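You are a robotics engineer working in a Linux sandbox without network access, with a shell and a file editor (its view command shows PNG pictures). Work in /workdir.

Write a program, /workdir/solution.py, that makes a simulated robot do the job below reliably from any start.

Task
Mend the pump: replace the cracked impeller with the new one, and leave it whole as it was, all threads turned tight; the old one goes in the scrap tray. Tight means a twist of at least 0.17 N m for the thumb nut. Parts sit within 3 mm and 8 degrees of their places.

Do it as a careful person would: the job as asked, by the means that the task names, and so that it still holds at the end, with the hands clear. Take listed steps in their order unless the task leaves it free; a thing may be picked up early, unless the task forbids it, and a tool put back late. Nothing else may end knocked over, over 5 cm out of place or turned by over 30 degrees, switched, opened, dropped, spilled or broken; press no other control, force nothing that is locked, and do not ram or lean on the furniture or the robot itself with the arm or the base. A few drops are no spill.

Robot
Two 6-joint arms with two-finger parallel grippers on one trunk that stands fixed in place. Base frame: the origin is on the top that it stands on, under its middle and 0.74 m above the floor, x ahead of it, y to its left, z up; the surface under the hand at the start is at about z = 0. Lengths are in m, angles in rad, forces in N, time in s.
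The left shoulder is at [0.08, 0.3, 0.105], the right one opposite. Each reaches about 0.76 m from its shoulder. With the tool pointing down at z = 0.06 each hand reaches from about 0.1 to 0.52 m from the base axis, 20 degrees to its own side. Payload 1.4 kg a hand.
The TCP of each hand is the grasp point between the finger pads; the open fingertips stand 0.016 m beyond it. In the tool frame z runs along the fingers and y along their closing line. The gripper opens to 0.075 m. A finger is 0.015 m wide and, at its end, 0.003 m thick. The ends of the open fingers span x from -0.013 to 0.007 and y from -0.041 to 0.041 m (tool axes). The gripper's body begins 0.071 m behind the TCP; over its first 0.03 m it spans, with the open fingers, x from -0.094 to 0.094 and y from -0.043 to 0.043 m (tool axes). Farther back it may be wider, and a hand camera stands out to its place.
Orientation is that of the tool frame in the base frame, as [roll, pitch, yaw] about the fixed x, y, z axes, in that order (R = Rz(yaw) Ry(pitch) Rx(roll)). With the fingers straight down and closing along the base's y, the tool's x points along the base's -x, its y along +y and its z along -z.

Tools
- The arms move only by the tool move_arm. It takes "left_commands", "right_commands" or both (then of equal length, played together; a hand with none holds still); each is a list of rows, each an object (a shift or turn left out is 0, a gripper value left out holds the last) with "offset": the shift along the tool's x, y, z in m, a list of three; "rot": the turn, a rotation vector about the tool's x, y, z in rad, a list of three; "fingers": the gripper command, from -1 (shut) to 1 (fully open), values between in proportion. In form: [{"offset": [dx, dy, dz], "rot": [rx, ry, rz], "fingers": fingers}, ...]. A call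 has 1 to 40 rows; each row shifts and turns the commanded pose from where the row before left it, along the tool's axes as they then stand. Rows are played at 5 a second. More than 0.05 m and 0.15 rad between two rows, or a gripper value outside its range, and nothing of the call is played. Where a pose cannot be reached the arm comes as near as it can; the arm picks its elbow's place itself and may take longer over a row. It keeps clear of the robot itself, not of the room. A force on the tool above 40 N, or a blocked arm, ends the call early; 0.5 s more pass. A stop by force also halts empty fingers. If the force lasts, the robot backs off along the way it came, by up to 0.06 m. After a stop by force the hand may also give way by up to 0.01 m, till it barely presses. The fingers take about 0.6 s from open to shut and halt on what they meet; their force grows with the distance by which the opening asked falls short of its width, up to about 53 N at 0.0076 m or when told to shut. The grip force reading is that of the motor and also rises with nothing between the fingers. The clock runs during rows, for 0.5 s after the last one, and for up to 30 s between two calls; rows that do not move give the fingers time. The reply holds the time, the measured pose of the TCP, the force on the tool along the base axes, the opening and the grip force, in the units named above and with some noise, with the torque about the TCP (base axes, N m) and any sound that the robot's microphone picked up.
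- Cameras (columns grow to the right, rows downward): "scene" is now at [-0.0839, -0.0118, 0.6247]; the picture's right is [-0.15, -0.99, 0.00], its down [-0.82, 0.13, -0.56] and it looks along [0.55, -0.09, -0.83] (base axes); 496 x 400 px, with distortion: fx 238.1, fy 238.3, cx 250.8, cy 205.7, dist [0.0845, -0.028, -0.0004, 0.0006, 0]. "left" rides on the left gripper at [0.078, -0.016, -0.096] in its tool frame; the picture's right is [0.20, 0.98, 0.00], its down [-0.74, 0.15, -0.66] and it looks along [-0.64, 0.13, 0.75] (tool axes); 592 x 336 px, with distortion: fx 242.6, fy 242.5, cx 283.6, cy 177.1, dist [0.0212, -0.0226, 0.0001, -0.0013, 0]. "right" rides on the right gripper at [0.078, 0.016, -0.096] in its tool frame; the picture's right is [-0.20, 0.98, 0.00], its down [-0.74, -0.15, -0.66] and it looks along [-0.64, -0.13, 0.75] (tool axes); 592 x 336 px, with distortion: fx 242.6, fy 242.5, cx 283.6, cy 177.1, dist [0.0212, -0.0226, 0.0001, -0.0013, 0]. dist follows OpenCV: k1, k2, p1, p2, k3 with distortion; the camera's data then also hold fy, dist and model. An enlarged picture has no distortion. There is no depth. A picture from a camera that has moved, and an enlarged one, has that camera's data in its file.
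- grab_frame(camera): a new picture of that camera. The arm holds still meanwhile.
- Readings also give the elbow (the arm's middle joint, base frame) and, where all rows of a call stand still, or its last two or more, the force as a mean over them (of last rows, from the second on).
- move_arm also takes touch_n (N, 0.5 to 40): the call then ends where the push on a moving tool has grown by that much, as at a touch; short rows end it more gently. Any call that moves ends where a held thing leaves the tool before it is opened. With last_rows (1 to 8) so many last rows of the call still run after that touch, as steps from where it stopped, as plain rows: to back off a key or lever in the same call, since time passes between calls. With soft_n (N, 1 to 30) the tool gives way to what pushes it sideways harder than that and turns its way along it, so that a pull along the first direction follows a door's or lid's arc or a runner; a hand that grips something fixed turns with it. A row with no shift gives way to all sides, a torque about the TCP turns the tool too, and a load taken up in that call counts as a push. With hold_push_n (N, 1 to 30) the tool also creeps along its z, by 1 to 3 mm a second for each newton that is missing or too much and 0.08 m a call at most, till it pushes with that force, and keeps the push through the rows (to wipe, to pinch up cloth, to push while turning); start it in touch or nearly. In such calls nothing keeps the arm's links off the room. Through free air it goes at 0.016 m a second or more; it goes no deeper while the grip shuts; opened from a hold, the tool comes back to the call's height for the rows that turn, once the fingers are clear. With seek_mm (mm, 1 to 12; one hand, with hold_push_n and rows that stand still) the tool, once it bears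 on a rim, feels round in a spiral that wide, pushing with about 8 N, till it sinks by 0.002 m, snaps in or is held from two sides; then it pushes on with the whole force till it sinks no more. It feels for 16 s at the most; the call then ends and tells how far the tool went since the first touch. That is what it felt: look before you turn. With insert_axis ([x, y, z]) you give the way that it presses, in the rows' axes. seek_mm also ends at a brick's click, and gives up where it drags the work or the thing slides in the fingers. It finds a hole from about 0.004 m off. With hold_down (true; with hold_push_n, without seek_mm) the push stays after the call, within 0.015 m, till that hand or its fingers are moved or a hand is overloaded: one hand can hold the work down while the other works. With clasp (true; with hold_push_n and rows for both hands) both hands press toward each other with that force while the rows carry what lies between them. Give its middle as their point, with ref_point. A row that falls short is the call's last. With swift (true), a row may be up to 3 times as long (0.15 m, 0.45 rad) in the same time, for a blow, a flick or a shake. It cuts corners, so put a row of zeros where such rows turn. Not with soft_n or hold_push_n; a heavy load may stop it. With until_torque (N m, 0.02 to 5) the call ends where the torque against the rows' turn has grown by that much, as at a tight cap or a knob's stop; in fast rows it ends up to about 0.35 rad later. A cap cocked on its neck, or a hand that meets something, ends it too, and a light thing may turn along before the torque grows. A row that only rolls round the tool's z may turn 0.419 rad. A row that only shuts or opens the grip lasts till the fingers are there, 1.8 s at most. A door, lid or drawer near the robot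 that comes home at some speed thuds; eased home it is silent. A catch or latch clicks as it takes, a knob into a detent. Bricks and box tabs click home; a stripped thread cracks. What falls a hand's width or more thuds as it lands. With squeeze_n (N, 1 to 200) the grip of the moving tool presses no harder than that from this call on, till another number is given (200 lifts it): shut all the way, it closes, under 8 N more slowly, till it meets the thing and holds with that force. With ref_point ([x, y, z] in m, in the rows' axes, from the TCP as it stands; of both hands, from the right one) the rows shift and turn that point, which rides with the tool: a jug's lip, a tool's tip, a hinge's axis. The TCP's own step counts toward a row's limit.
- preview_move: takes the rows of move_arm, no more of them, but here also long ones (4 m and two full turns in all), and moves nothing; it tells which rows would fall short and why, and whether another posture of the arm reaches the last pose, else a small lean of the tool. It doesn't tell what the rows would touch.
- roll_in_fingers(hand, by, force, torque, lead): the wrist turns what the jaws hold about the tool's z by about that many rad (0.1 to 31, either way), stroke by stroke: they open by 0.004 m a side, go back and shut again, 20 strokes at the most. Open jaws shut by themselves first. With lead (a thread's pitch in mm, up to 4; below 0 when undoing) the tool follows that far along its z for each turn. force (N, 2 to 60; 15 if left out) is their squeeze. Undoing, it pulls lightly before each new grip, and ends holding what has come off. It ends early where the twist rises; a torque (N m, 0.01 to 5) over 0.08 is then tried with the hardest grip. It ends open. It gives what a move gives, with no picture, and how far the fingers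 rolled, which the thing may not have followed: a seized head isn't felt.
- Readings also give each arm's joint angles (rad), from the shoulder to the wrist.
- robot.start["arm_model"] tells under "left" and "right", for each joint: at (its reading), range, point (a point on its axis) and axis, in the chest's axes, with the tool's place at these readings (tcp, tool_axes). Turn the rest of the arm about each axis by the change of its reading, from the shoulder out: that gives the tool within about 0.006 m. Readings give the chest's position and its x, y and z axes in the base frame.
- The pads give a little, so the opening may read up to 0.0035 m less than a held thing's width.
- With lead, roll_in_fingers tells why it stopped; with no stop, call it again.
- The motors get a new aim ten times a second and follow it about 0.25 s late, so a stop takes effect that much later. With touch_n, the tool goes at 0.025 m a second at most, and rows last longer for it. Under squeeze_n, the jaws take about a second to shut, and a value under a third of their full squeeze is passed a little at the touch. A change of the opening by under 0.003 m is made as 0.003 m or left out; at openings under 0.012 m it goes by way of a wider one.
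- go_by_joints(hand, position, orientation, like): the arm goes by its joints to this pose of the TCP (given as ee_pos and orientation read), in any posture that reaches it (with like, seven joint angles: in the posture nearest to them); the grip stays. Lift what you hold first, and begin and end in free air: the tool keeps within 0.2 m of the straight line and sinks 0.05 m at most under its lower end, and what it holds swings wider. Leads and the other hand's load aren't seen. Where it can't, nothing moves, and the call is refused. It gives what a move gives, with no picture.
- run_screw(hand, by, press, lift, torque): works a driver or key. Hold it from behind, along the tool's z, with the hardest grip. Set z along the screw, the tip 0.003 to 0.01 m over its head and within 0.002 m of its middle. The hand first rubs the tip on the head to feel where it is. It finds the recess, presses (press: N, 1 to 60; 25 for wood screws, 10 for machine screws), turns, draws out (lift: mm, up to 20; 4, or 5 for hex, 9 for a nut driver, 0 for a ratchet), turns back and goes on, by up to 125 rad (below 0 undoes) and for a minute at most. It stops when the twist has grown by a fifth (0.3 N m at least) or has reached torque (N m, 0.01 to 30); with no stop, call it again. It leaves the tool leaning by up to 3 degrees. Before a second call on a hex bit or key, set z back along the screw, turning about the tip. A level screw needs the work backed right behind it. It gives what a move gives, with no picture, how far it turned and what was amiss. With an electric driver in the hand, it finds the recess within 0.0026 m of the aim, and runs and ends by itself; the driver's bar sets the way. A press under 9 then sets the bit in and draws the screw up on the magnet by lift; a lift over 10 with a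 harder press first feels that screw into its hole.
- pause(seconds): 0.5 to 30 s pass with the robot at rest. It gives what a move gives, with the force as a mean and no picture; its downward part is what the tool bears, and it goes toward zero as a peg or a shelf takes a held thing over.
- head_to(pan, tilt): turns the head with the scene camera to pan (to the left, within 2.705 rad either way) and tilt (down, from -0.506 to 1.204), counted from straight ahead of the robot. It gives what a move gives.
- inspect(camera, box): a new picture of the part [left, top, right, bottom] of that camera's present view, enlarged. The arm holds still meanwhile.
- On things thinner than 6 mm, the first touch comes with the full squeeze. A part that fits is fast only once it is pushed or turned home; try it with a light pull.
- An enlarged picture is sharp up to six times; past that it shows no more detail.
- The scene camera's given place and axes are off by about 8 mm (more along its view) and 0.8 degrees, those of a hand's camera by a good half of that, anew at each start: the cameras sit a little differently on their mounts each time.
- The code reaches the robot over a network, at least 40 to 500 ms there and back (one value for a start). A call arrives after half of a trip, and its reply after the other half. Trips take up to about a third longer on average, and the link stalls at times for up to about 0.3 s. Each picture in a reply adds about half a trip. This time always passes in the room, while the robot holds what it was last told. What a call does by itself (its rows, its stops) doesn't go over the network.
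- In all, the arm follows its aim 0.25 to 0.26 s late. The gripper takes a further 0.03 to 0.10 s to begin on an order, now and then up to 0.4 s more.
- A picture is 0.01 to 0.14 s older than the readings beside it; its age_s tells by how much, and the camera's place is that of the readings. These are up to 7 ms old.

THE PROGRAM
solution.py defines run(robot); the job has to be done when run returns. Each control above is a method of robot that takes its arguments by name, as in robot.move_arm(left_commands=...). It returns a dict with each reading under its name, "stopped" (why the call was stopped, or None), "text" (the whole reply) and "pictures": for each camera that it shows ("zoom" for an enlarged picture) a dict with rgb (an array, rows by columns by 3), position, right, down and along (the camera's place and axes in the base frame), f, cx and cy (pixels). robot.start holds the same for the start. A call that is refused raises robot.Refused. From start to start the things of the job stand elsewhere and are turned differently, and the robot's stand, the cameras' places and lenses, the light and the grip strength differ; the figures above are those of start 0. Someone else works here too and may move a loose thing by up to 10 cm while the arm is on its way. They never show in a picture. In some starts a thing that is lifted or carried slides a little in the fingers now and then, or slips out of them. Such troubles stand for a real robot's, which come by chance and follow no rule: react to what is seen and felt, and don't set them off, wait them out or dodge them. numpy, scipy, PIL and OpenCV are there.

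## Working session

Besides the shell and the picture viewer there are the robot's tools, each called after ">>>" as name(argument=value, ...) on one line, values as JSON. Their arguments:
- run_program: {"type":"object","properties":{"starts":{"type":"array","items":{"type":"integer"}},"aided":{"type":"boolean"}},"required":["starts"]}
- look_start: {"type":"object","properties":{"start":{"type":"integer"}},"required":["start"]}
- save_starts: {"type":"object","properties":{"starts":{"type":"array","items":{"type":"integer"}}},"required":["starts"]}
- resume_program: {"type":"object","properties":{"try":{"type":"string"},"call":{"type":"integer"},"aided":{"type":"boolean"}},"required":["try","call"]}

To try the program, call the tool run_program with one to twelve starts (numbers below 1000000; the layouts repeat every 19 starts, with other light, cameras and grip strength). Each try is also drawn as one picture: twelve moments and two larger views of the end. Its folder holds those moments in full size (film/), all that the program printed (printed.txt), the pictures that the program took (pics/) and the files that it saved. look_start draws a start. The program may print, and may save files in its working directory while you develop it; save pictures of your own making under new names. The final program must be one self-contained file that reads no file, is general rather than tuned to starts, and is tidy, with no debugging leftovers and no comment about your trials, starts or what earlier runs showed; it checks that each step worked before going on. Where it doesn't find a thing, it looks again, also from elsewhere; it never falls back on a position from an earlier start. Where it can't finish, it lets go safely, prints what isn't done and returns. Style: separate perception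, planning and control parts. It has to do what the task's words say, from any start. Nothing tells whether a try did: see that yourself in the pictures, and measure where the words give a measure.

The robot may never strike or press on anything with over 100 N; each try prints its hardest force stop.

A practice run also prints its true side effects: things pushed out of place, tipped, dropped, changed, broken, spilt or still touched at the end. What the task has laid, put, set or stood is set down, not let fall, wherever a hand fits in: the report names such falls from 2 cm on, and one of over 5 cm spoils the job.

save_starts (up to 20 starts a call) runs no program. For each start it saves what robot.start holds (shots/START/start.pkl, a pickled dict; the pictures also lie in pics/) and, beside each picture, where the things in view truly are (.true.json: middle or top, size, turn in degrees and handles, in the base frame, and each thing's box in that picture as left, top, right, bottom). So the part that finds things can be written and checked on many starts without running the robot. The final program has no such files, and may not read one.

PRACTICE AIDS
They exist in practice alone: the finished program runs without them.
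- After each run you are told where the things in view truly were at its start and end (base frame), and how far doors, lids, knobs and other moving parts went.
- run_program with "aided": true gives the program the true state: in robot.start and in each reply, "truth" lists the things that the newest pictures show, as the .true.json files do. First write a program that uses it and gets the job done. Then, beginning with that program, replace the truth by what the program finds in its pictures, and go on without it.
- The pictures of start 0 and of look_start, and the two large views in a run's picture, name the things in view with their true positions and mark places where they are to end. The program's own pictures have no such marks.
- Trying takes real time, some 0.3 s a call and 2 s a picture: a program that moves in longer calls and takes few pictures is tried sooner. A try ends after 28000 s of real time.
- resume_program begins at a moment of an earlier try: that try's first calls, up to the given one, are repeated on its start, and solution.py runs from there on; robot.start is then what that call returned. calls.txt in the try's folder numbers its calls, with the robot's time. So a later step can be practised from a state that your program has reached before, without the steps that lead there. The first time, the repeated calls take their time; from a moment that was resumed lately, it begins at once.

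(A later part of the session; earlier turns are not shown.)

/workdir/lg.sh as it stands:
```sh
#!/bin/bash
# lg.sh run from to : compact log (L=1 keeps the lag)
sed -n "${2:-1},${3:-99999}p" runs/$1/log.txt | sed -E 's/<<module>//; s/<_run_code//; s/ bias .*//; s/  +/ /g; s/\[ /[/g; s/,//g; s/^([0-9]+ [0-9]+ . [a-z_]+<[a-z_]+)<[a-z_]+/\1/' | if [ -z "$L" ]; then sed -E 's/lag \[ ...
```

```bash
cd /workdir; cat src/1_geometry.py src/3_planning.py
```

```text
"""Mend the pump: swap its cracked impeller for the new one and close it up tight again.

Perception fits edge models of the parts to the pictures. Planning chooses arms, grasps, resting
places and routes. Control drives the soft arms by their joints and calibrates them on the pump.
The job at the end strings the steps together and checks each of them.
"""
import contextlib
import copy
import itertools

import cv2
import numpy as np
from scipy.spatial.transform import Rotation

UP = np.array([0.0, 0.0, 1.0])


class Trouble(Exception):
    """A step could not be done."""


class Lost(Trouble):
    """A thing is no longer where an arm had it or expected it."""

    def __init__(self, thing, arm, how):
        super().__init__(f"the {thing.name} {how}")
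        self.thing, self.arm = thing, arm


# ======================================================================================
# Geometry
# ======================================================================================

def pose(position=(0, 0, 0), rotation=None):
    T = np.eye(4)
    T[:3, 3] = position
    if rotation is not None:
        T[:3, :3] = rotation
    return T


def turn(vector):
    return Rotation.from_rotvec(vector).as_matrix()


def placed(x, y, z=0.0, yaw=0.0):
    """The pose of an upright thing."""
    return pose((x, y, z), turn(yaw * UP))


def inverse(T):
    return pose(-T[:3, :3].T @ T[:3, 3], T[:3, :3].T)


def apply(T, points):
    return np.asarray(points) @ T[:3, :3].T + T[:3, 3]


def raised(T, height):
    return pose(height * UP) @ T


def gap(A, B):
    """The shift and the turn from pose A to pose B, in the outer frame."""
    return np.r_[B[:3, 3] - A[:3, 3], Rotation.from_matrix(B[:3, :3] @ A[:3, :3].T).as_rotvec()]


def apart(A, B):
    """The level distance between two poses."""
    return np.linalg.norm(A[:2, 3] - B[:2, 3])


def unit(vectors):
    return vectors / np.maximum(np.linalg.norm(vectors, axis=-1, keepdims=True), 1e-12)


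def wrap(angle, period=2 * np.pi):
    return (angle + period / 2) % period - period / 2


def heading(vector):
    return np.arctan2(vector[1], vector[0])


def lean(T):
    """The angle between a frame's z and the vertical."""
    return np.arccos(np.clip(T[2, 2], -1, 1))


def levelled(T):
    """The pose turned upright about its own origin by the shortest way."""
    return pose(T[:3, 3], turn(unit(np.cross(T[:3, 2], UP)) * lean(T)) @ T[:3, :3])


def ring(radius, z, count=24, centre=(0, 0)):
    angles = (np.arange(count) + 0.5) * 2 * np.pi / count
    return np.c_[centre[0] + radius * np.cos(angles), centre[1] + radius * np.sin(angles), np.full(count, z)]


def drum(radius, bottom, top, count=24, centre=(0, 0)):
    return np.vstack([ring(radius, z, count, centre) for z in (bottom, top)])


def pointing_down(position, yaw):
    """The tool pose with the fingers down and the hand's camera looking along yaw."""
    return pose(position, turn(yaw * UP) @ np.diag([-1.0, 1.0, -1.0]))


def tool_yaw(T):
    return heading(-T[:3, 0])


# ======================================================================================
# Planning: kinematics, obstacles, grasps and routes
# ======================================================================================

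SHOULDER, WRIST_PITCH = 1, 3
MOST_ROLL = 2.0  # how far the tool may turn either way from pointing away from its arm's foot


class Chain:
    """The kinematics of one arm."""

    def __init__(self, model, chest):
        self.joints = [i for i, axis in enumerate(model["axis"]) if np.linalg.norm(axis) > 0.5]
        self.rest, points, axes, limits = (np.array(model[key], float)[self.joints] for key in ("at", "point", "axis", "range"))
        self.points, self.axes = points, unit(axes)
        self.low, self.high = limits.T
        self.tip = pose(model["tcp"], Rotation.from_matrix(np.array(model["tool_axes"]).T).as_matrix())
        self.root = chest

    def corrected(self, shift, offsets):
        """The same arm with its foot shifted and constant offsets on its joints."""
        chain = copy.copy(self)
        chain.root, chain.rest = shift @ self.root, self.rest - offsets
        return chain

    def carrying(self, grip):
        """The same arm ending in a part that sits at this pose in the tool's frame."""
        chain = copy.copy(self)
        chain.tip = self.tip @ grip
        return chain

    @property
    def foot(self):
        return apply(self.root, self.points[0])

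    def pose_and_jacobian(self, q):
        T, axes, points = self.root, [], []
        for axis, point, R in zip(self.axes, self.points, turn(self.axes * (q - self.rest)[:, None])):
            axes.append(T[:3, :3] @ axis)
            points.append(apply(T, point))
            T = T @ pose(point - R @ point, R)
        T = T @ self.tip
        return T, np.r_[np.cross(axes, T[:3, 3] - points).T, np.transpose(axes)]

    def pose(self, q):
        return self.pose_and_jacobian(q)[0]

    def solve(self, goal, seed, margin=0.02):
        """Joint angles for a pose. At a joint's limit the place is kept and the tool leans."""
        weights = np.array([1, 1, 1, 0.02, 0.02, 0.02])
        low, high = self.low + margin, self.high - margin
        q = np.clip(seed, low, high)
        for _ in range(25):
            T, J = self.pose_and_jacobian(q)
            J, miss, free = J * weights[:, None], gap(T, goal) * weights, np.ones(6)
            for _ in range(2):
                A = J * free
                step = np.linalg.solve(A.T @ A + 1e-7 * np.eye(6), A.T @ miss)
                free = free * ~(((q <= low) & (step < 0)) | ((q >= high) & (step > 0)))
                if free.all():
                    break
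            q = np.clip(q + step * min(1, 0.4 / (np.abs(step).max() + 1e-12)), low, high)
            if np.abs(step).max() < 1e-4:
                break
        return q

    def follow(self, poses, seed):
        path = [seed]
        for T in poses:
            path.append(self.solve(T, path[-1]))
        return np.array(path[1:])

    def tool_at(self, position, roll):
        """The tool pointing down at a position, turned by roll from facing away from the foot."""
        return pointing_down(position, heading(position - self.foot) + roll)

    def roll_of(self, T):
        return wrap(tool_yaw(T) - heading(T[:3, 3] - self.foot))

    def sweep(self, start, end, pace=0.04, turn_pace=0.35):
        """Tool poses along a straight line, the roll changing evenly; the last is the end itself."""
        first, last = self.roll_of(start), self.roll_of(end)
        way = end[:3, 3] - start[:3, 3]
        count = int(np.ceil(max(np.linalg.norm(way) / pace, abs(last - first) / turn_pace, 1e-3)))
        shares = np.arange(1, count) / count
        return [self.tool_at(start[:3, 3] + share * way, first + share * (last - first)) for share in shares] + [end]


class Block:
    """A box about a pose, its sides rounded out by a radius: a drum where the box has no width."""

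    def __init__(self, T, half, radius=0.0):
        self.inward, self.half, self.radius = inverse(T), np.array(half), radius

    @classmethod
    def standing(cls, T, height, half=(0, 0), radius=0.0):
        return cls(T @ pose(height / 2 * UP), (*half, height / 2), radius)

    def distance(self, points):
        beyond = np.abs(apply(self.inward, points)) - self.half
        aside = np.linalg.norm(beyond[..., :2].clip(0), axis=-1) + beyond[..., :2].max(-1).clip(None, 0) - self.radius
        return np.hypot(aside.clip(0), beyond[..., 2].clip(0)) + np.maximum(aside, beyond[..., 2]).clip(None, 0)


def clearance(points, blocks):
    return min([block.distance(points).min() for block in blocks] + [1.0])


def hand_points(opening):
    """Points over the fingers, the gripper's body and its camera, in the tool's frame."""
    points = []
    for z in np.linspace(0.016, -0.068, 8):
        depth = 0.016 - z
        thickness = 0.0024 + 0.18 * depth + 0.2 * max(depth - 0.028, 0)
        across = np.linspace(0.007, -0.0064 - 0.684 * depth, 3)
        points += [(x, side * (opening / 2 + y), z) for x in across for side in (1, -1) for y in (0, thickness)]
    points += itertools.product(np.linspace(-0.094, 0.105, 11), np.linspace(-0.043, 0.043, 5), (-0.071, -0.11))
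    points += itertools.product((-0.094, 0.0), (-0.05, 0.05), (-0.15, -0.2))
    return np.array(points)


def lean_needed(chain, T):
    """How far the tool must depart from a pose to get there, in rad; a missed place counts heavily."""
    miss = gap(chain.pose(chain.solve(T, ready_angles(chain, T), margin=0.04)), T)
    return np.linalg.norm(miss[3:]) + 50 * np.linalg.norm(miss[:3])


def ready_angles(chain, T):
    """A seed for solving: the arm's starting posture, swung and rolled toward a pose."""
    q = (chain.low + chain.high) / 2
    q[1:5] = 0.44, 1.3, 1.4, 1.565
    q[0] = heading(T[:3, 3] - chain.foot) * np.sign(chain.axes[0, 2])
    q[5] = chain.roll_of(T) * np.sign(chain.axes[5, 2])
    return q


def grasp_cost(chain, T, rise, points, blocks):
    """How bad it is to work at a tool pose and rise from it: out of reach, or close to things."""
    room = min(clearance(apply(raised(T, height), points), blocks) for height in (0, rise))
    unreached = lean_needed(chain, T) + 0.3 * lean_needed(chain, raised(T, rise))
    return 100 * unreached + 200 * max(0.02 - room, 0) ** 2 / 0.02 + 1000 * max(0.004 - room, 0) + 10 * (abs(chain.roll_of(T)) > MOST_ROLL + 0.01)


def best_grasp(chain, position, rise, points, blocks, extra=lambda T: 0.0):
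    """The best tool pose pointing down at a position, and its cost."""
    choices = [chain.tool_at(position, roll) for roll in np.linspace(-1.9, 1.9, 21)]
    costs = [grasp_cost(chain, T, rise, points, blocks) + extra(T) + 0.05 * abs(chain.roll_of(T)) for T in choices]
    return choices[np.argmin(costs)], min(costs)


def stroke_range(chain, position, rise, points, blocks):
    """The widest span of roll to turn through at a position; at its ends the tool can rise upright."""
    rolls = np.linspace(-MOST_ROLL, MOST_ROLL, 29)
    poses = [chain.tool_at(position, roll) for roll in rolls]
    passable = [lean_needed(chain, T) < 0.13 and clearance(apply(T, points), blocks) > 0.008 for T in poses]
    spans = [[rolls[k] for k in span if lean_needed(chain, raised(poses[k], rise)) < 0.02]
             for good, span in itertools.groupby(range(len(rolls)), passable.__getitem__) if good]
    return max([(span[0], span[-1]) for span in spans if span] + [(0, 0)], key=lambda ends: ends[1] - ends[0])


def route(chain, q, goal, points, blocks, margin=0.014):
    """Legs of tool poses that rise, cross over the blocks as low as is safe, and come down on the goal."""
    start = chain.pose(q)
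    lowest = max(start[2, 3], goal[2, 3])
    best = None
    for height, bow in itertools.product(lowest + np.arange(0, 0.16, 0.008), (0, 0.05, 0.1)):
        first, last = (chain.tool_at(np.r_[T[:2, 3], height], chain.roll_of(T)) for T in (start, goal))
        middle = (first[:3, 3] + last[:3, 3]) / 2 - (bow, 0, 0)
        middle = chain.tool_at(middle, (chain.roll_of(first) + chain.roll_of(last)) / 2)
        corners = [first, middle, last] if bow else [first, last]
        fine = [T for A, B in zip(corners, corners[1:]) for T in chain.sweep(A, B, 0.01, 0.12)]
        room = clearance(np.array([apply(T, points) for T in [first] + fine]), blocks)
        merit = min(room, margin) - 0.02 * bow - 0.03 * (height - lowest)
        if best is None or merit > best[0]:
            best = merit, corners
        if room >= margin and not bow:
            break
    corners = [start] + [T for T in best[1] if min(np.linalg.norm(T[:3, 3] - end[:3, 3]) for end in (start, goal)) > 0.003] + [goal]
    return [chain.sweep(A, B, 0.03, 0.3) for A, B in zip(corners, corners[1:])]
```

```bash
cd /workdir; for s in 4 7; do echo "##### $s"; grep -n "PRINT\|=== STEP" runs/028_start$s/log.txt; done; echo; n=$(grep -n "PRINT" runs/028_start4/log.txt | head -1 | cut -d: -f1); ./lg.sh 028_start4 $((n-8)) $((n+22))
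```

```text
##### 4
1:=== STEP 0 find the pump and the parts
16:=== STEP 1 take off thumb nut 1
107:=== STEP 2 take off thumb nut 2
197:=== STEP 3 take off thumb nut 3
292:=== STEP 4 take off the cover
337:=== STEP 5 put the cracked impeller in the tray
380:=== STEP 6 fit the new impeller
450:=== STEP 7 put the cover on
455:PRINT the cover is no longer where it stood; trying again
503:=== STEP 8 screw on thumb nut 1
598:=== STEP 9 screw on thumb nut 2
692:=== STEP 10 screw on thumb nut 3
788:=== STEP 11 tighten thumb nut 3
828:=== STEP 12 tighten thumb nut 2
865:=== STEP 13 tighten thumb nut 1
904:=== STEP 14 clear the hands
##### 7
1:=== STEP 0 find the pump and the parts
16:=== STEP 1 take off thumb nut 1
100:=== STEP 2 take off thumb nut 2
191:=== STEP 3 take off thumb nut 3
279:=== STEP 4 take off the cover
318:=== STEP 5 put the cracked impeller in the tray
364:=== STEP 6 fit the new impeller
436:=== STEP 7 put the cover on
490:=== STEP 8 screw on thumb nut 1
575:=== STEP 9 screw on thumb nut 2
679:=== STEP 10 screw on thumb nut 3
684:PRINT the thumb nut 3 is no longer where it stood; trying again
786:=== STEP 11 tighten thumb nut 3
830:=== STEP 12 tighten thumb nut 2
851:=== STEP 13 tighten thumb nut 1
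898:=== STEP 14 clear the hands

 corrected [0.3 -0.0 -0.1] [-0.0 0.0 0.1]
 fit 55 gauge<install<fit_new 0.98 98 at [284.4 53.6 50.4] by [-0.0 0.1 2.3] [-0.0 -0.0 0.1] 0.0s
CHECKPOINT 6 call 279
=== STEP 7 put the cover on
 T pump cover (0.269 0.366 0.013) -42.0 0
281 469 l travel<pick_up [283.7 301.5 64.4] [0.2 0.1] roll 0.00 f [0.4 -0.7 1.5] mz -0.01 w 0.0462
 T pump cover (0.269 0.37 0.013) -42.0 0
 fit 56 regard<pick_up<fetch 0.07 172 at [262.0 304.3 -0.6] by [-21.8 2.5 -1.0] [0.0 -0.0 3.8] 0.2s
PRINT the cover is no longer where it stood; trying again
 T pump cover (0.265 0.395 0.013) -42.0 0
283 470 l let_go<free_hands [283.3 301.3 64.2] [0.2 0.1] roll 0.00 f [0.7 -1.0 0.5] mz -0.02 w 0.0462
284 472 l move<free_hands [282.4 301.1 88.7] [-0.1 0.1] roll 0.00 f [0.3 -0.5 -1.1] mz 0.01 w 0.0462
 fit 57 spot<search 0.74 197 at [270.8 399.1 1.8] by [2.0 -0.2 1.8] [0.2 0.2 -75.3] 0.3s
 fit 58 spot<search 0.81 196 at [270.8 399.2 1.8] by [0.0 0.1 0.0] [-0.1 0.0 0.2] 0.0s
288 476 l travel<pick_up [270.5 398.3 64.8] [-0.0 -0.0] roll -0.00 f [0.7 0.3 1.0] mz 0.04 w 0.0462
 fit 59 regard<pick_up<fetch 0.79 182 at [269.3 401.3 -0.1] by [-1.5 2.2 -1.8] [0.4 0.1 -0.2] 0.2s
 fit 60 regard<pick_up<fetch 0.79 182 at [269.3 401.3 -0.1] by [0.0 0.0 -0.0] [0.1 0.0 -0.1] 0.0s
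291 480 l travel<pick_up [269.0 402.6 50.2] [-0.1 -0.0] roll -0.00 f [1.0 -0.2 0.9] mz 0.02 w 0.0462
 fit 61 regard<pick_up<fetch 0.80 181 at [269.1 401.3 -0.4] by [-0.2 -0.1 -0.3] [0.0 0.1 0.1] 0.1s
 fit 62 regard<pick_up<fetch 0.80 181 at [269.1 401.3 -0.4] by [-0.0 0.0 0.0] [0.0 0.0 -0.2] 0.0s
293 481 l move<grip [268.8 401.0 45.5] [-0.2 -0.1] roll -0.00 f [0.0 -0.7 1.6] mz -0.02 w 0.0462
294 483 l move<grip [268.6 401.2 23.3] [-0.1 -0.0] roll 0.00 f [0.2 0.2 0.9] mz -0.02 w 0.0462
 T pump cover (0.264 0.397 0.013) -42.0 0
295 485 l shut<close_on [268.5 401.1 23.4] [-0.0 -0.1] roll 0.00 f [-0.5 -1.1 -0.4] mz -0.02 w 0.0252
 T pump cover (0.263 0.396 0.026) -42.0 0
296 486 l move<pick_up [266.4 399.9 37.4] [-0.2 -0.2] roll 0.00 f [0.1 0.4 -3.5] mz -0.01 w 0.0252 part [266.9 400.1 13.6]
 T pump cover (0.264 0.397 0.026) -42.0 0
 T pump cover (0.307 0.039 0.11) -91.0 1
298 492 l travel<mate [312.1 42.6 121.9] [-0.7 -0.5] roll 0.40 f [3.5 -2.9 -0.6] mz 0.0 w 0.0252 part [312.4 42.1 98.1]
 fit 63 sight_pump<hover<mate 0.89 187 at [285.9 55.0 0.3] by [1.5 1.5 0.3] [-0.2 -0.1 0.4] 0.1s
 corrected [-1.3 -2.1 -0.4] [0.2 0.1 -0.4]
```

```bash
cd /workdir; n=$(grep -n "PRINT" runs/028_start7/log.txt | head -1 | cut -d: -f1); ./lg.sh 028_start7 $((n-10)) $((n+22)); grep -n " T " runs/028_start7/log.txt | grep -i "nut_3\|nut3\|nut 3" | awk 'NR<=2||NR>0' | tail -40 | cut -c1-120 | head -50
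```

```text
417 785 r wind<screw_on [255.8 -21.3 101.1] [-0.6 -0.3] roll -0.14 f [-1.1 -2.5 -0.4] mz 0.13 w 0.0218 part [256.3 -20.6 76.4]
 T thumb nut (0.26 -0.012 0.084) 14.0 0
418 786 r let_go<release [255.5 -21.6 101.3] [-0.6 -0.3] roll -0.14 f [0.0 -1.6 -0.3] mz 0.02 w 0.034
419 788 r move<release [255.4 -21.7 120.8] [-0.6 -0.1] roll -0.14 f [-2.4 -2.5 -0.5] mz 0.01 w 0.034
CHECKPOINT 9 call 419
=== STEP 10 screw on thumb nut 3
 T thumb nut (0.189 -0.039 0.008) -23.0 0
421 793 r travel<pick_up [163.0 -121.2 65.4] [0.0 -0.2] roll 0.57 f [0.7 0.2 0.7] mz -0.02 w 0.0428
 T thumb nut (0.191 -0.031 0.008) -22.0 0
 fit 108 regard<pick_up<fetch 0.06 64 at [142.5 -138.1 -0.9] by [-21.8 -17.8 -0.0] [0.0 -0.0 -0.0] 0.1s
PRINT the thumb nut 3 is no longer where it stood; trying again
423 795 r let_go<free_hands [162.5 -122.3 65.0] [-0.1 -0.5] roll 0.57 f [0.1 0.1 0.1] mz -0.02 w 0.0428
424 796 r move<free_hands [162.4 -124.1 89.6] [-0.2 -0.7] roll 0.58 f [-1.2 -1.8 -2.2] mz -0.03 w 0.0428
 fit 109 spot<search 1.00 64 at [187.5 -42.3 -0.5] by [0.7 0.9 -0.5] [-0.5 -0.1 -0.0] 0.1s
428 802 r travel<pick_up [187.2 -40.8 63.9] [-0.0 0.1] roll 1.14 f [1.2 0.6 1.2] mz -0.05 w 0.0428
 fit 110 regard<pick_up<fetch 0.96 64 at [187.1 -39.2 0.1] by [-0.4 3.1 0.6] [0.1 -0.1 0.0] 0.1s
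431 805 r travel<pick_up [186.8 -39.0 39.1] [-0.0 -0.0] roll 0.95 f [-0.8 0.3 0.8] mz -0.02 w 0.0428
 fit 111 regard<pick_up<fetch 0.88 64 at [188.5 -39.7 -0.3] by [1.4 -0.5 -0.4] [0.3 -0.0 0.0] 0.1s
433 807 r move<grip [188.4 -39.9 24.9] [0.0 0.1] roll 0.96 f [0.0 -0.4 1.7] mz -0.02 w 0.0428
 T thumb nut (0.191 -0.032 0.008) -22.0 0
434 808 r shut<close_on [188.2 -40.1 24.6] [-0.1 -0.1] roll 0.96 f [-0.2 0.0 0.6] mz 0.0 w 0.0214
 T thumb nut (0.191 -0.031 0.021) -22.0 0
435 810 r move<pick_up [188.0 -39.9 37.5] [-0.1 -0.5] roll 0.96 f [-0.4 0.5 -0.8] mz -0.02 w 0.0214 part [187.8 -39.9 12.6]
 T thumb nut (0.258 -0.083 0.108) 7.0 0
437 814 r travel<mate [256.4 -91.9 124.4] [-0.1 -0.3] roll 1.75 f [-0.1 0.4 0.4] mz -0.02 w 0.0214 part [256.1 -91.9 99.4]
 fit 112 sight_pump<hover<mate 0.70 296 at [277.8 -57.3 -0.6] by [0.2 -1.2 -0.6] [-0.2 0.1 -0.1] 0.1s
 corrected [-0.3 0.6 0.5] [0.2 -0.1 0.1]
 fit 113 regard_grip<hover<mate 0.99 44 at [255.5 -90.9 99.5] by [-0.3 0.3 -0.4] [-0.3 -0.2 -0.0] 0.0s
 T thumb nut (0.26 -0.084 0.102) 7.0 1
439 816 r move<hover [257.7 -92.8 118.0] [0.3 1.2] roll 1.76 f [0.6 1.8 -0.9] mz 0.01 w 0.0214 part [257.3 -91.8 92.7]
 fit 114 sight_pump<hover<mate 0.69 267 at [277.5 -56.1 -0.3] by [-0.0 -0.0 -0.3] [-0.1 0.0 -0.0] 0.0s
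 corrected [-0.0 -0.2 0.3] [0.1 -0.0 0.0]
 fit 115 regard_grip<hover<mate 1.00 44 at [257.4 -92.0 93.0] by [0.0 -0.1 -0.0] [-0.3 -0.0 -0.0] 0.0s
```

```bash
cd /workdir; a=$(grep -n "=== STEP 6" runs/028_start18/log.txt | cut -d: -f1); b=$(grep -n "=== STEP 7" runs/028_start18/log.txt | cut -d: -f1); echo $a $b; W=170 ./lg.sh 028_start18 $a $b | grep -v "corrected\|sight_pump" | head -150
```

```text
358 634
=== STEP 6 fit the new impeller
226 380 l travel<pick_up [218.4 247.0 80.2] [0.1 0.8] roll 1.13 f [1.0 -1.0 1.4] mz 0.0 w 0.0358
 fit 46 regard<pick_up<fetch 0.83 183 at [220.2 248.8 -0.9] by [1.6 3.2 -0.6] [-0.0 0.6 -0.2] 1.0s
229 386 l travel<pick_up [219.7 249.1 62.0] [-0.5 -0.1] roll -1.15 f [0.3 -0.1 1.0] mz 0.01 w 0.0358
 fit 47 regard<pick_up<fetch 0.90 174 at [220.5 247.9 0.4] by [0.3 -0.9 1.3] [0.4 -0.4 0.2] 0.2s
231 387 l move<grip [221.2 248.4 42.7] [-0.1 0.1] roll -1.14 f [-0.3 0.6 1.7] mz 0.03 w 0.0358
 T new impeller (0.207 0.244 0.02) -118.0 0
232 390 l shut<close_on [221.1 248.7 42.7] [-0.2 0.0] roll -1.14 f [-1.9 1.7 0.1] mz 0.0 w 0.0127
 T new impeller (0.206 0.245 0.034) -119.0 0
233 391 l move<pick_up [220.2 248.8 57.4] [-0.4 0.2] roll -1.14 f [1.2 -0.8 -1.4] mz -0.09 w 0.011 part [220.0 248.2 15.1]
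 T new impeller (0.328 0.053 0.105) -151.0 0
235 396 l travel<mate [344.0 57.6 126.9] [-0.2 -0.3] roll -1.30 f [3.0 -2.8 1.4] mz 0.03 w 0.011 part [343.5 56.6 84.6]
 T new impeller (0.327 0.053 0.104) -151.0 0
 fit 49 regard_grip<hover<mate 0.79 123 at [342.6 58.0 86.2] by [0.2 1.1 1.7] [1.6 -0.4 -0.4] 0.1s
 T new impeller (0.328 0.052 0.095) -150.0 2
237 397 l move<hover [344.6 58.1 117.5] [-0.4 -2.4] roll -1.30 f [1.6 -2.4 0.8] mz 0.01 w 0.011 part [344.1 56.8 76.9]
 T new impeller (0.328 0.05 0.096) -153.0 3
238 398 l settle<hover [344.9 56.6 118.2] [-0.6 -2.8] roll -1.34 f [1.6 -1.3 0.0] mz 0.03 w 0.011 part [344.2 55.0 77.7]
 T new impeller (0.329 0.051 0.097) -153.0 3
239 400 l settle<hover [345.7 57.1 119.1] [-0.3 -2.7] roll -1.34 f [1.7 -2.1 0.7] mz 0.04 w 0.011 part [345.3 55.5 78.6]
 fit 51 regard_grip<hover<mate 0.85 122 at [344.0 54.5 78.6] by [-0.1 -0.0 -0.0] [-0.0 0.2 -0.2] 0.1s
 T new impeller (0.329 0.051 0.096) -152.0 3
241 401 l settle<hover [344.6 57.4 118.1] [-0.4 -2.6] roll -1.34 f [-0.7 -0.8 -0.7] mz -0.05 w 0.011 part [344.0 55.9 77.5]
 T new impeller (0.33 0.051 0.096) -150.0 3
242 402 l settle<hover [344.7 57.0 118.4] [0.1 -2.8] roll -1.30 f [1.6 -1.8 -0.5] mz -0.03 w 0.0108 part [344.5 55.3 77.8]
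 fit 53 regard_grip<hover<mate 0.80 122 at [345.0 55.8 79.2] by [0.2 0.7 1.1] [0.4 -0.1 -0.1] 0.1s
 T new impeller (0.33 0.051 0.094) -150.0 3
244 404 l dip<mate [345.5 55.9 115.0] [-0.2 -2.6] roll -1.30 f [-3.5 1.7 4.2] mz -0.01 w 0.011 part [345.3 55.1 75.5]
 T new impeller (0.33 0.051 0.094) -151.0 3
245 406 l shut<mate [344.7 55.0 116.0] [-0.2 -2.6] roll -1.30 f [1.6 -0.5 1.0] mz -0.01 w 0.0091 part [344.4 54.2 76.5]
 T new impeller (0.331 0.051 0.094) -151.0 4
!! 246 move_arm None the left tool went since the first touch: [-0.0002 0.0001 0.0001]
246 423 l seek<mate [345.3 55.6 114.4] [1.6 -3.0] roll -1.31 f [-3.4 1.4 9.6] mz 0.03 w 0.0091 part [346.3 54.5 75.0]
 T new impeller (0.331 0.051 0.094) -151.0 2
248 425 l slide<press_home [346.4 55.6 115.5] [0.0 -2.2] roll -1.31 f [-1.4 1.8 -0.4] mz 0.04 w 0.0091 part [346.3 55.0 76.0]
249 426 l slide<press_home [346.2 55.3 115.0] [-0.2 -2.4] roll -1.31 f [0.2 0.2 6.1] mz 0.02 w 0.0091 part [346.0 54.6 75.5]
250 428 l slide<press_home [346.3 55.3 114.7] [-0.2 -2.4] roll -1.31 f [1.2 -1.6 10.7] mz 0.0 w 0.0091 part [346.1 54.6 75.2]
251 429 l slide<press_home [346.0 55.1 114.2] [-0.2 -2.5] roll -1.31 f [0.5 -0.6 10.9] mz -0.01 w 0.0091 part [345.8 54.4 74.7]
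252 430 l slide<press_home [346.1 55.2 113.8] [-0.2 -2.5] roll -1.31 f [-0.2 -2.4 15.9] mz 0.01 w 0.0091 part [345.9 54.5 74.3]
253 431 l slide<press_home [346.0 55.1 113.3] [-0.2 -2.5] roll -1.31 f [-0.6 -0.7 19.5] mz 0.04 w 0.0091 part [345.8 54.4 73.8]
 T new impeller (0.331 0.051 0.094) -151.0 3
254 432 l slide<press_home [345.5 55.6 112.2] [-0.2 -2.5] roll -1.31 f [0.0 -1.7 22.5] mz 0.04 w 0.0091 part [345.3 54.9 72.7]
255 433 l slide<press_home [345.6 55.4 112.0] [-0.3 -2.5] roll -1.31 f [-1.8 0.0 23.1] mz -0.01 w 0.0091 part [345.3 54.7 72.5]
256 435 l slide<press_home [344.7 56.1 108.6] [-0.8 -2.0] roll -1.31 f [-0.7 -0.5 26.0] mz 0.0 w 0.0091 part [344.1 55.7 69.2]
 T new impeller (0.332 0.051 0.094) -151.0 2
257 436 l slide<press_home [344.8 56.1 108.6] [-0.7 -2.1] roll -1.31 f [-1.5 -0.4 26.8] mz 0.05 w 0.0091 part [344.2 55.7 69.1]
258 437 l slide<press_home [344.9 56.2 106.7] [-0.7 -2.1] roll -1.31 f [-1.8 1.0 28.2] mz 0.0 w 0.0091 part [344.3 55.8 67.2]
 T new impeller (0.332 0.051 0.094) -151.0 3
259 438 l slide<press_home [344.9 56.1 106.6] [-0.7 -2.1] roll -1.31 f [-0.6 -1.1 31.5] mz -0.01 w 0.0091 part [344.3 55.7 67.1]
 T new impeller (0.331 0.051 0.094) -150.0 2
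260 439 l slide<press_home [344.4 55.8 105.6] [-0.6 -2.3] roll -1.31 f [-2.4 1.0 31.3] mz 0.01 w 0.0091 part [343.9 55.2 66.1]
 T new impeller (0.332 0.051 0.094) -150.0 2
261 440 l relax<slide [346.0 55.9 114.8] [0.6 -3.0] roll -1.31 f [1.3 -2.5 6.6] mz 0.01 w 0.0091 part [346.4 54.8 75.4]
 fit 55 regard_grip<mate<install 0.76 121 at [346.8 55.9 77.0] by [-0.2 0.4 1.0] [0.1 0.7 0.1] 0.1s
 T new impeller (0.331 0.053 0.095) -150.0 1
263 442 l slide<mate [346.5 58.8 117.6] [-0.3 -1.9] roll -1.31 f [-2.4 2.0 -2.0] mz -0.01 w 0.0091 part [346.0 58.8 79.1]
 T new impeller (0.331 0.052 0.097) -150.0 1
264 443 l slide<mate [347.1 58.3 119.3] [-0.2 -2.0] roll -1.31 f [-2.4 1.3 -1.0] mz 0.02 w 0.0091 part [346.6 58.3 80.8]
 T new impeller (0.332 0.052 0.097) -150.0 1
265 444 l slide<mate [347.3 57.8 119.7] [-0.2 -2.0] roll -1.31 f [-1.7 2.1 -1.6] mz -0.01 w 0.0091 part [346.8 57.8 81.2]
 T new impeller (0.332 0.051 0.099) -150.0 1
266 445 l slide<mate [348.2 56.9 121.9] [0.0 -2.1] roll -1.31 f [0.0 0.8 -1.7] mz 0.01 w 0.0091 part [347.9 56.8 83.5]
 T new impeller (0.333 0.051 0.099) -150.0 1
267 446 l relax<slide [348.5 57.0 121.5] [0.0 -2.1] roll -1.31 f [-0.4 -0.2 -0.5] mz -0.01 w 0.0091 part [348.2 56.9 83.1]
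 T new impeller (0.333 0.051 0.099) -150.0 2
268 447 l shut<mate [348.3 56.8 121.5] [-0.1 -2.0] roll -1.31 f [-1.7 1.1 -0.5] mz 0.0 w 0.0108 part [347.9 56.8 83.1]
 fit 57 regard_grip<hover<mate 0.73 127 at [348.1 57.2 83.9] by [0.5 0.8 1.3] [0.2 -0.8 0.5] 0.1s
 T new impeller (0.331 0.049 0.094) -150.0 3
270 448 l move<hover [346.3 54.6 115.9] [0.1 -3.2] roll -1.30 f [1.5 -3.1 2.5] mz 0.01 w 0.011 part [346.5 54.6 78.7]
 T new impeller (0.33 0.05 0.094) -148.0 3
271 450 l settle<hover [345.0 55.3 115.6] [0.2 -3.1] roll -1.27 f [-0.8 1.1 -0.8] mz 0.0 w 0.011 part [345.3 55.4 78.4]
 fit 59 regard_grip<hover<mate 0.82 122 at [345.1 54.6 76.9] by [-0.1 -0.9 -1.4] [0.0 0.1 0.1] 0.1s
 T new impeller (0.33 0.05 0.094) -148.0 2
273 452 l dip<mate [345.1 55.1 114.5] [-0.3 -2.6] roll -1.27 f [-2.2 2.4 4.9] mz 0.0 w 0.011 part [345.0 54.6 75.8]
 T new impeller (0.33 0.05 0.094) -149.0 2
274 453 l shut<mate [344.6 54.7 115.5] [-0.2 -2.7] roll -1.27 f [0.5 -1.1 0.5] mz 0.02 w 0.0091 part [344.5 54.1 76.8]
 T new impeller (0.33 0.05 0.094) -149.0 3
!! 275 move_arm None the left tool went since the first touch: [-0.0002 0.0001 0.0001]
275 470 l seek<mate [345.3 55.1 114.1] [1.8 -3.1] roll -1.27 f [-2.7 2.7 7.5] mz -0.06 w 0.0091 part [346.5 54.2 75.5]
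 T new impeller (0.331 0.05 0.094) -149.0 3
277 472 l slide<press_home [346.5 55.4 114.8] [0.2 -3.1] roll -1.28 f [-2.9 2.1 0.6] mz -0.03 w 0.0091 part [346.7 54.5 76.2]
 T new impeller (0.331 0.05 0.094) -149.0 2
278 473 l slide<press_home [345.9 54.9 114.5] [-0.1 -3.0] roll -1.28 f [-2.2 1.9 3.8] mz 0.02 w 0.0091 part [345.9 54.1 75.9]
279 474 l slide<press_home [346.2 54.7 114.0] [-0.2 -2.8] roll -1.28 f [-3.4 1.0 8.0] mz -0.04 w 0.0091 part [346.1 54.0 75.3]
280 476 l slide<press_home [346.0 54.4 113.6] [-0.3 -2.9] roll -1.27 f [-0.7 0.7 13.1] mz -0.01 w 0.0091 part [345.8 53.7 74.9]
281 477 l slide<press_home [345.5 54.1 113.2] [-0.3 -2.9] roll -1.27 f [0.7 -1.0 18.0] mz -0.02 w 0.0091 part [345.3 53.4 74.5]
282 478 l slide<press_home [345.3 54.2 112.7] [-0.2 -3.1] roll -1.27 f [-0.4 -0.8 19.9] mz 0.01 w 0.0091 part [345.2 53.4 74.1]
283 479 l slide<press_home [345.4 54.7 112.5] [-0.3 -2.9] roll -1.28 f [-0.3 0.2 21.6] mz -0.01 w 0.0091 part [345.3 54.0 73.8]
284 480 l slide<press_home [344.8 55.4 111.0] [-0.5 -2.8] roll -1.28 f [0.1 -0.3 23.5] mz 0.01 w 0.0091 part [344.5 54.7 72.3]
285 482 l slide<press_home [344.8 55.4 110.8] [-0.5 -2.7] roll -1.28 f [-0.2 0.9 24.6] mz 0.03 w 0.0091 part [344.5 54.8 72.1]
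286 483 l slide<press_home [344.9 55.6 107.4] [-0.8 -2.4] roll -1.28 f [-2.1 0.9 26.2] mz 0.04 w 0.0091 part [344.4 55.2 68.7]
287 484 l slide<press_home [344.2 55.3 108.8] [-0.5 -2.8] roll -1.27 f [-0.9 0.7 26.0] mz -0.03 w 0.0091 part [343.9 54.6 70.1]
288 485 l slide<press_home [343.9 54.9 106.4] [-0.7 -2.5] roll -1.27 f [0.2 -0.4 29.2] mz -0.01 w 0.0091 part [343.5 54.4 67.7]
289 486 l slide<press_home [344.4 55.4 106.2] [-0.5 -2.7] roll -1.27 f [-0.9 -0.9 29.9] mz 0.0 w 0.0091 part [344.1 54.8 67.5]
290 488 l slide<press_home [344.2 55.6 105.6] [-0.6 -2.6] roll -1.28 f [-1.7 -0.3 32.6] mz 0.04 w 0.0091 part [343.8 55.1 66.9]
291 488 l relax<slide [345.6 55.2 114.7] [0.6 -3.2] roll -1.28 f [-1.1 -1.0 3.2] mz -0.01 w 0.0091 part [346.1 54.3 76.1]
 fit 61 regard_grip<mate<install 0.76 115 at [346.6 55.4 77.4] by [-0.2 0.6 0.6] [0.6 0.1 -0.5] 0.1s
 T new impeller (0.331 0.049 0.098) -149.0 2
293 490 l slide<mate [347.9 55.5 120.1] [-0.5 -2.8] roll -1.29 f [-1.8 1.8 -1.2] mz 0.03 w 0.0091 part [347.4 55.4 82.0]
 T new impeller (0.331 0.049 0.099) -149.0 2
294 490 l relax<slide [347.6 55.0 121.4] [-0.3 -2.7] roll -1.29 f [-2.5 1.5 -1.9] mz 0.01 w 0.0091 part [347.2 55.0 83.3]
295 492 l shut<mate [346.9 54.9 121.9] [-0.4 -2.6] roll -1.29 f [-2.3 1.3 -2.5] mz -0.03 w 0.0108 part [346.5 54.9 83.8]
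 fit 63 regard_grip<hover<mate 0.81 122 at [346.6 54.9 84.0] by [0.4 0.5 0.9] [-0.8 0.0 0.1] 0.1s
 T new impeller (0.33 0.049 0.094) -150.0 3
297 493 l settle<hover [345.1 54.3 116.0] [-0.6 -3.4] roll -1.29 f [2.5 -0.9 1.2] mz -0.01 w 0.0108 part [345.0 54.3 78.8]
298 494 l settle<hover [344.8 54.8 115.9] [-0.3 -3.2] roll -1.28 f [1.1 -1.4 0.3] mz -0.05 w 0.0108 part [344.8 55.0 78.8]
 fit 65 regard_grip<hover<mate 0.76 121 at [344.9 54.9 78.0] by [0.0 -0.4 -0.7] [0.4 -0.4 0.2] 0.1s
 T new impeller (0.33 0.049 0.094) -149.0 2
300 496 l dip<mate [345.6 54.8 114.6] [-0.7 -2.7] roll -1.28 f [-0.8 1.3 4.7] mz 0.01 w 0.0108 part [345.3 54.9 76.8]
301 497 l shut<mate [345.7 55.2 115.5] [-0.7 -2.7] roll -1.28 f [-2.6 1.7 -1.6] mz 0.04 w 0.0091 part [345.4 55.3 77.7]
!! 302 move_arm None the left tool went since the first touch: [-0.0002 0.0 0.0001]
302 515 l seek<mate [346.1 55.2 114.2] [1.3 -3.0] roll -1.29 f [-2.6 0.8 9.4] mz -0.06 w 0.0091 part [347.1 55.1 76.4]
304 517 l slide<press_home [347.0 55.6 114.9] [-0.1 -3.3] roll -1.29 f [-2.5 1.5 1.4] mz 0.01 w 0.0091 part [347.1 55.3 77.1]
305 518 l slide<press_home [346.6 55.1 114.6] [-0.3 -3.2] roll -1.29 f [-1.8 1.1 4.3] mz -0.01 w 0.0091 part [346.6 54.9 76.8]
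306 520 l slide<press_home [346.7 55.1 113.9] [-0.5 -3.3] roll -1.29 f [-0.3 -0.5 10.5] mz 0.01 w 0.0091 part [346.6 54.8 76.1]
307 521 l slide<press_home [346.5 54.9 113.4] [-0.5 -3.2] roll -1.29 f [0.3 0.1 12.6] mz -0.03 w 0.0091 part [346.4 54.6 75.6]
 T new impeller (0.331 0.05 0.094) -150.0 2
308 522 l slide<press_home [346.4 55.2 112.9] [-0.6 -3.2] roll -1.29 f [-2.3 1.4 14.2] mz 0.01 w 0.0091 part [346.2 55.0 75.1]
309 523 l slide<press_home [346.1 54.8 112.7] [-0.6 -3.2] roll -1.29 f [-0.3 -0.8 19.0] mz 0.02 w 0.0091 part [345.9 54.6 74.9]
310 524 l slide<press_home [346.2 54.5 112.1] [-0.6 -3.2] roll -1.29 f [-2.0 1.1 21.0] mz 0.02 w 0.0091 part [346.0 54.3 74.3]
311 525 l slide<press_home [345.5 55.6 110.6] [-0.8 -3.0] roll -1.29 f [-1.1 -0.4 24.9] mz 0.02 w 0.0091 part [345.2 55.5 72.8]
312 527 l slide<press_home [345.5 55.5 110.4] [-0.8 -2.9] roll -1.29 f [-1.1 0.1 25.5] mz 0.01 w 0.0091 part [345.2 55.5 72.6]
313 528 l slide<press_home [345.4 55.9 107.6] [-1.1 -2.6] roll -1.29 f [-0.8 0.1 27.4] mz 0.0 w 0.0091 part [344.9 56.0 69.8]
 T new impeller (0.331 0.05 0.094) -150.0 3
314 529 l slide<press_home [345.0 55.8 108.9] [-0.6 -3.2] roll -1.29 f [0.5 -0.1 27.8] mz 0.05 w 0.0091 part [344.8 55.6 71.0]
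315 530 l slide<press_home [345.1 56.0 106.2] [-0.9 -2.9] roll -1.29 f [-2.5 1.4 27.9] mz -0.01 w 0.0091 part [344.7 55.9 68.4]
316 531 l slide<press_home [345.0 55.9 106.0] [-0.9 -2.9] roll -1.29 f [0.0 0.2 32.3] mz 0.01 w 0.0091 part [344.6 55.8 68.2]
317 532 l slide<press_home [344.9 55.8 105.3] [-0.9 -3.1] roll -1.29 f [-2.8 0.8 32.4] mz -0.02 w 0.0091 part [344.5 55.6 67.5]
318 533 l relax<slide [346.3 55.6 114.4] [0.5 -3.6] roll -1.29 f [0.1 -0.5 6.1] mz 0.0 w 0.0091 part [346.9 55.1 76.6]
 fit 67 regard_grip<mate<install 0.77 112 at [346.5 55.2 77.5] by [-0.3 0.1 -0.2] [0.6 0.2 -0.4] 0.1s
 T new impeller (0.33 0.05 0.094) -150.0 2
320 535 l slide<mate [345.6 56.1 116.2] [-0.8 -2.9] roll -1.30 f [-2.4 2.3 -1.5] mz 0.02 w 0.0091 part [345.1 56.1 78.2]
 T new impeller (0.331 0.05 0.099) -150.0 2
321 536 l slide<mate [346.4 55.1 121.8] [-0.4 -2.9] roll -1.30 f [-0.7 0.5 -1.7] mz -0.02 w 0.0091 part [346.2 55.2 83.8]
322 537 l relax<slide [346.0 54.9 121.5] [-0.4 -2.9] roll -1.30 f [1.9 -0.8 1.0] mz -0.03 w 0.0091 part [345.8 55.0 83.6]
323 538 l shut<mate [346.2 55.3 121.5] [-0.4 -2.9] roll -1.30 f [-0.1 -0.2 -0.5] mz -0.04 w 0.0108 part [346.0 55.4 83.5]
 fit 69 regard_grip<hover<mate 0.81 119 at [346.4 55.4 83.1] by [0.3 0.3 0.6] [-0.5 -0.3 0.2] 0.1s
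 T new impeller (0.33 0.049 0.097) -149.0 2
325 539 l settle<hover [345.5 54.5 118.6] [-0.9 -3.0] roll -1.29 f [0.4 0.8 0.5] mz -0.02 w 0.0108 part [345.1 54.9 81.2]
 fit 71 regard_grip<hover<mate 0.79 126 at [345.1 55.1 82.0] by [0.1 0.1 0.3] [-0.3 -0.2 0.1] 0.1s
327 541 l dip<mate [345.2 54.2 115.1] [-1.3 -2.5] roll -1.28 f [-2.2 2.4 4.0] mz 0.03 w 0.0108 part [344.7 55.0 78.0]
 T new impeller (0.33 0.049 0.094) -150.0 1
328 542 l shut<mate [345.2 54.1 115.8] [-1.3 -2.5] roll -1.28 f [0.7 -0.7 1.8] mz 0.01 w 0.0091 part [344.7 54.9 78.7]
 T new impeller (0.33 0.049 0.094) -150.0 2
!! 329 move_arm None the left tool went since the first touch: [-0.0002 0.0001 0.0]
329 560 l seek<mate [345.8 54.7 114.7] [0.6 -2.9] roll -1.30 f [-1.3 0.6 8.3] mz 0.01 w 0.0091 part [346.5 55.2 77.5]
 T new impeller (0.331 0.049 0.094) -150.0 2
331 562 l slide<press_home [346.6 55.4 115.4] [-0.5 -3.1] roll -1.30 f [-2.9 1.6 1.5] mz 0.02 w 0.0091 part [346.6 55.8 78.3]
332 563 l slide<press_home [345.9 54.2 115.2] [-0.9 -2.8] roll -1.30 f [-0.3 -0.7 6.9] mz 0.0 w 0.0091 part [345.7 54.7 78.0]
333 564 l slide<press_home [346.4 54.6 114.6] [-0.9 -2.8] roll -1.30 f [0.6 -1.2 9.9] mz 0.03 w 0.0091 part [346.2 55.1 77.4]
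```

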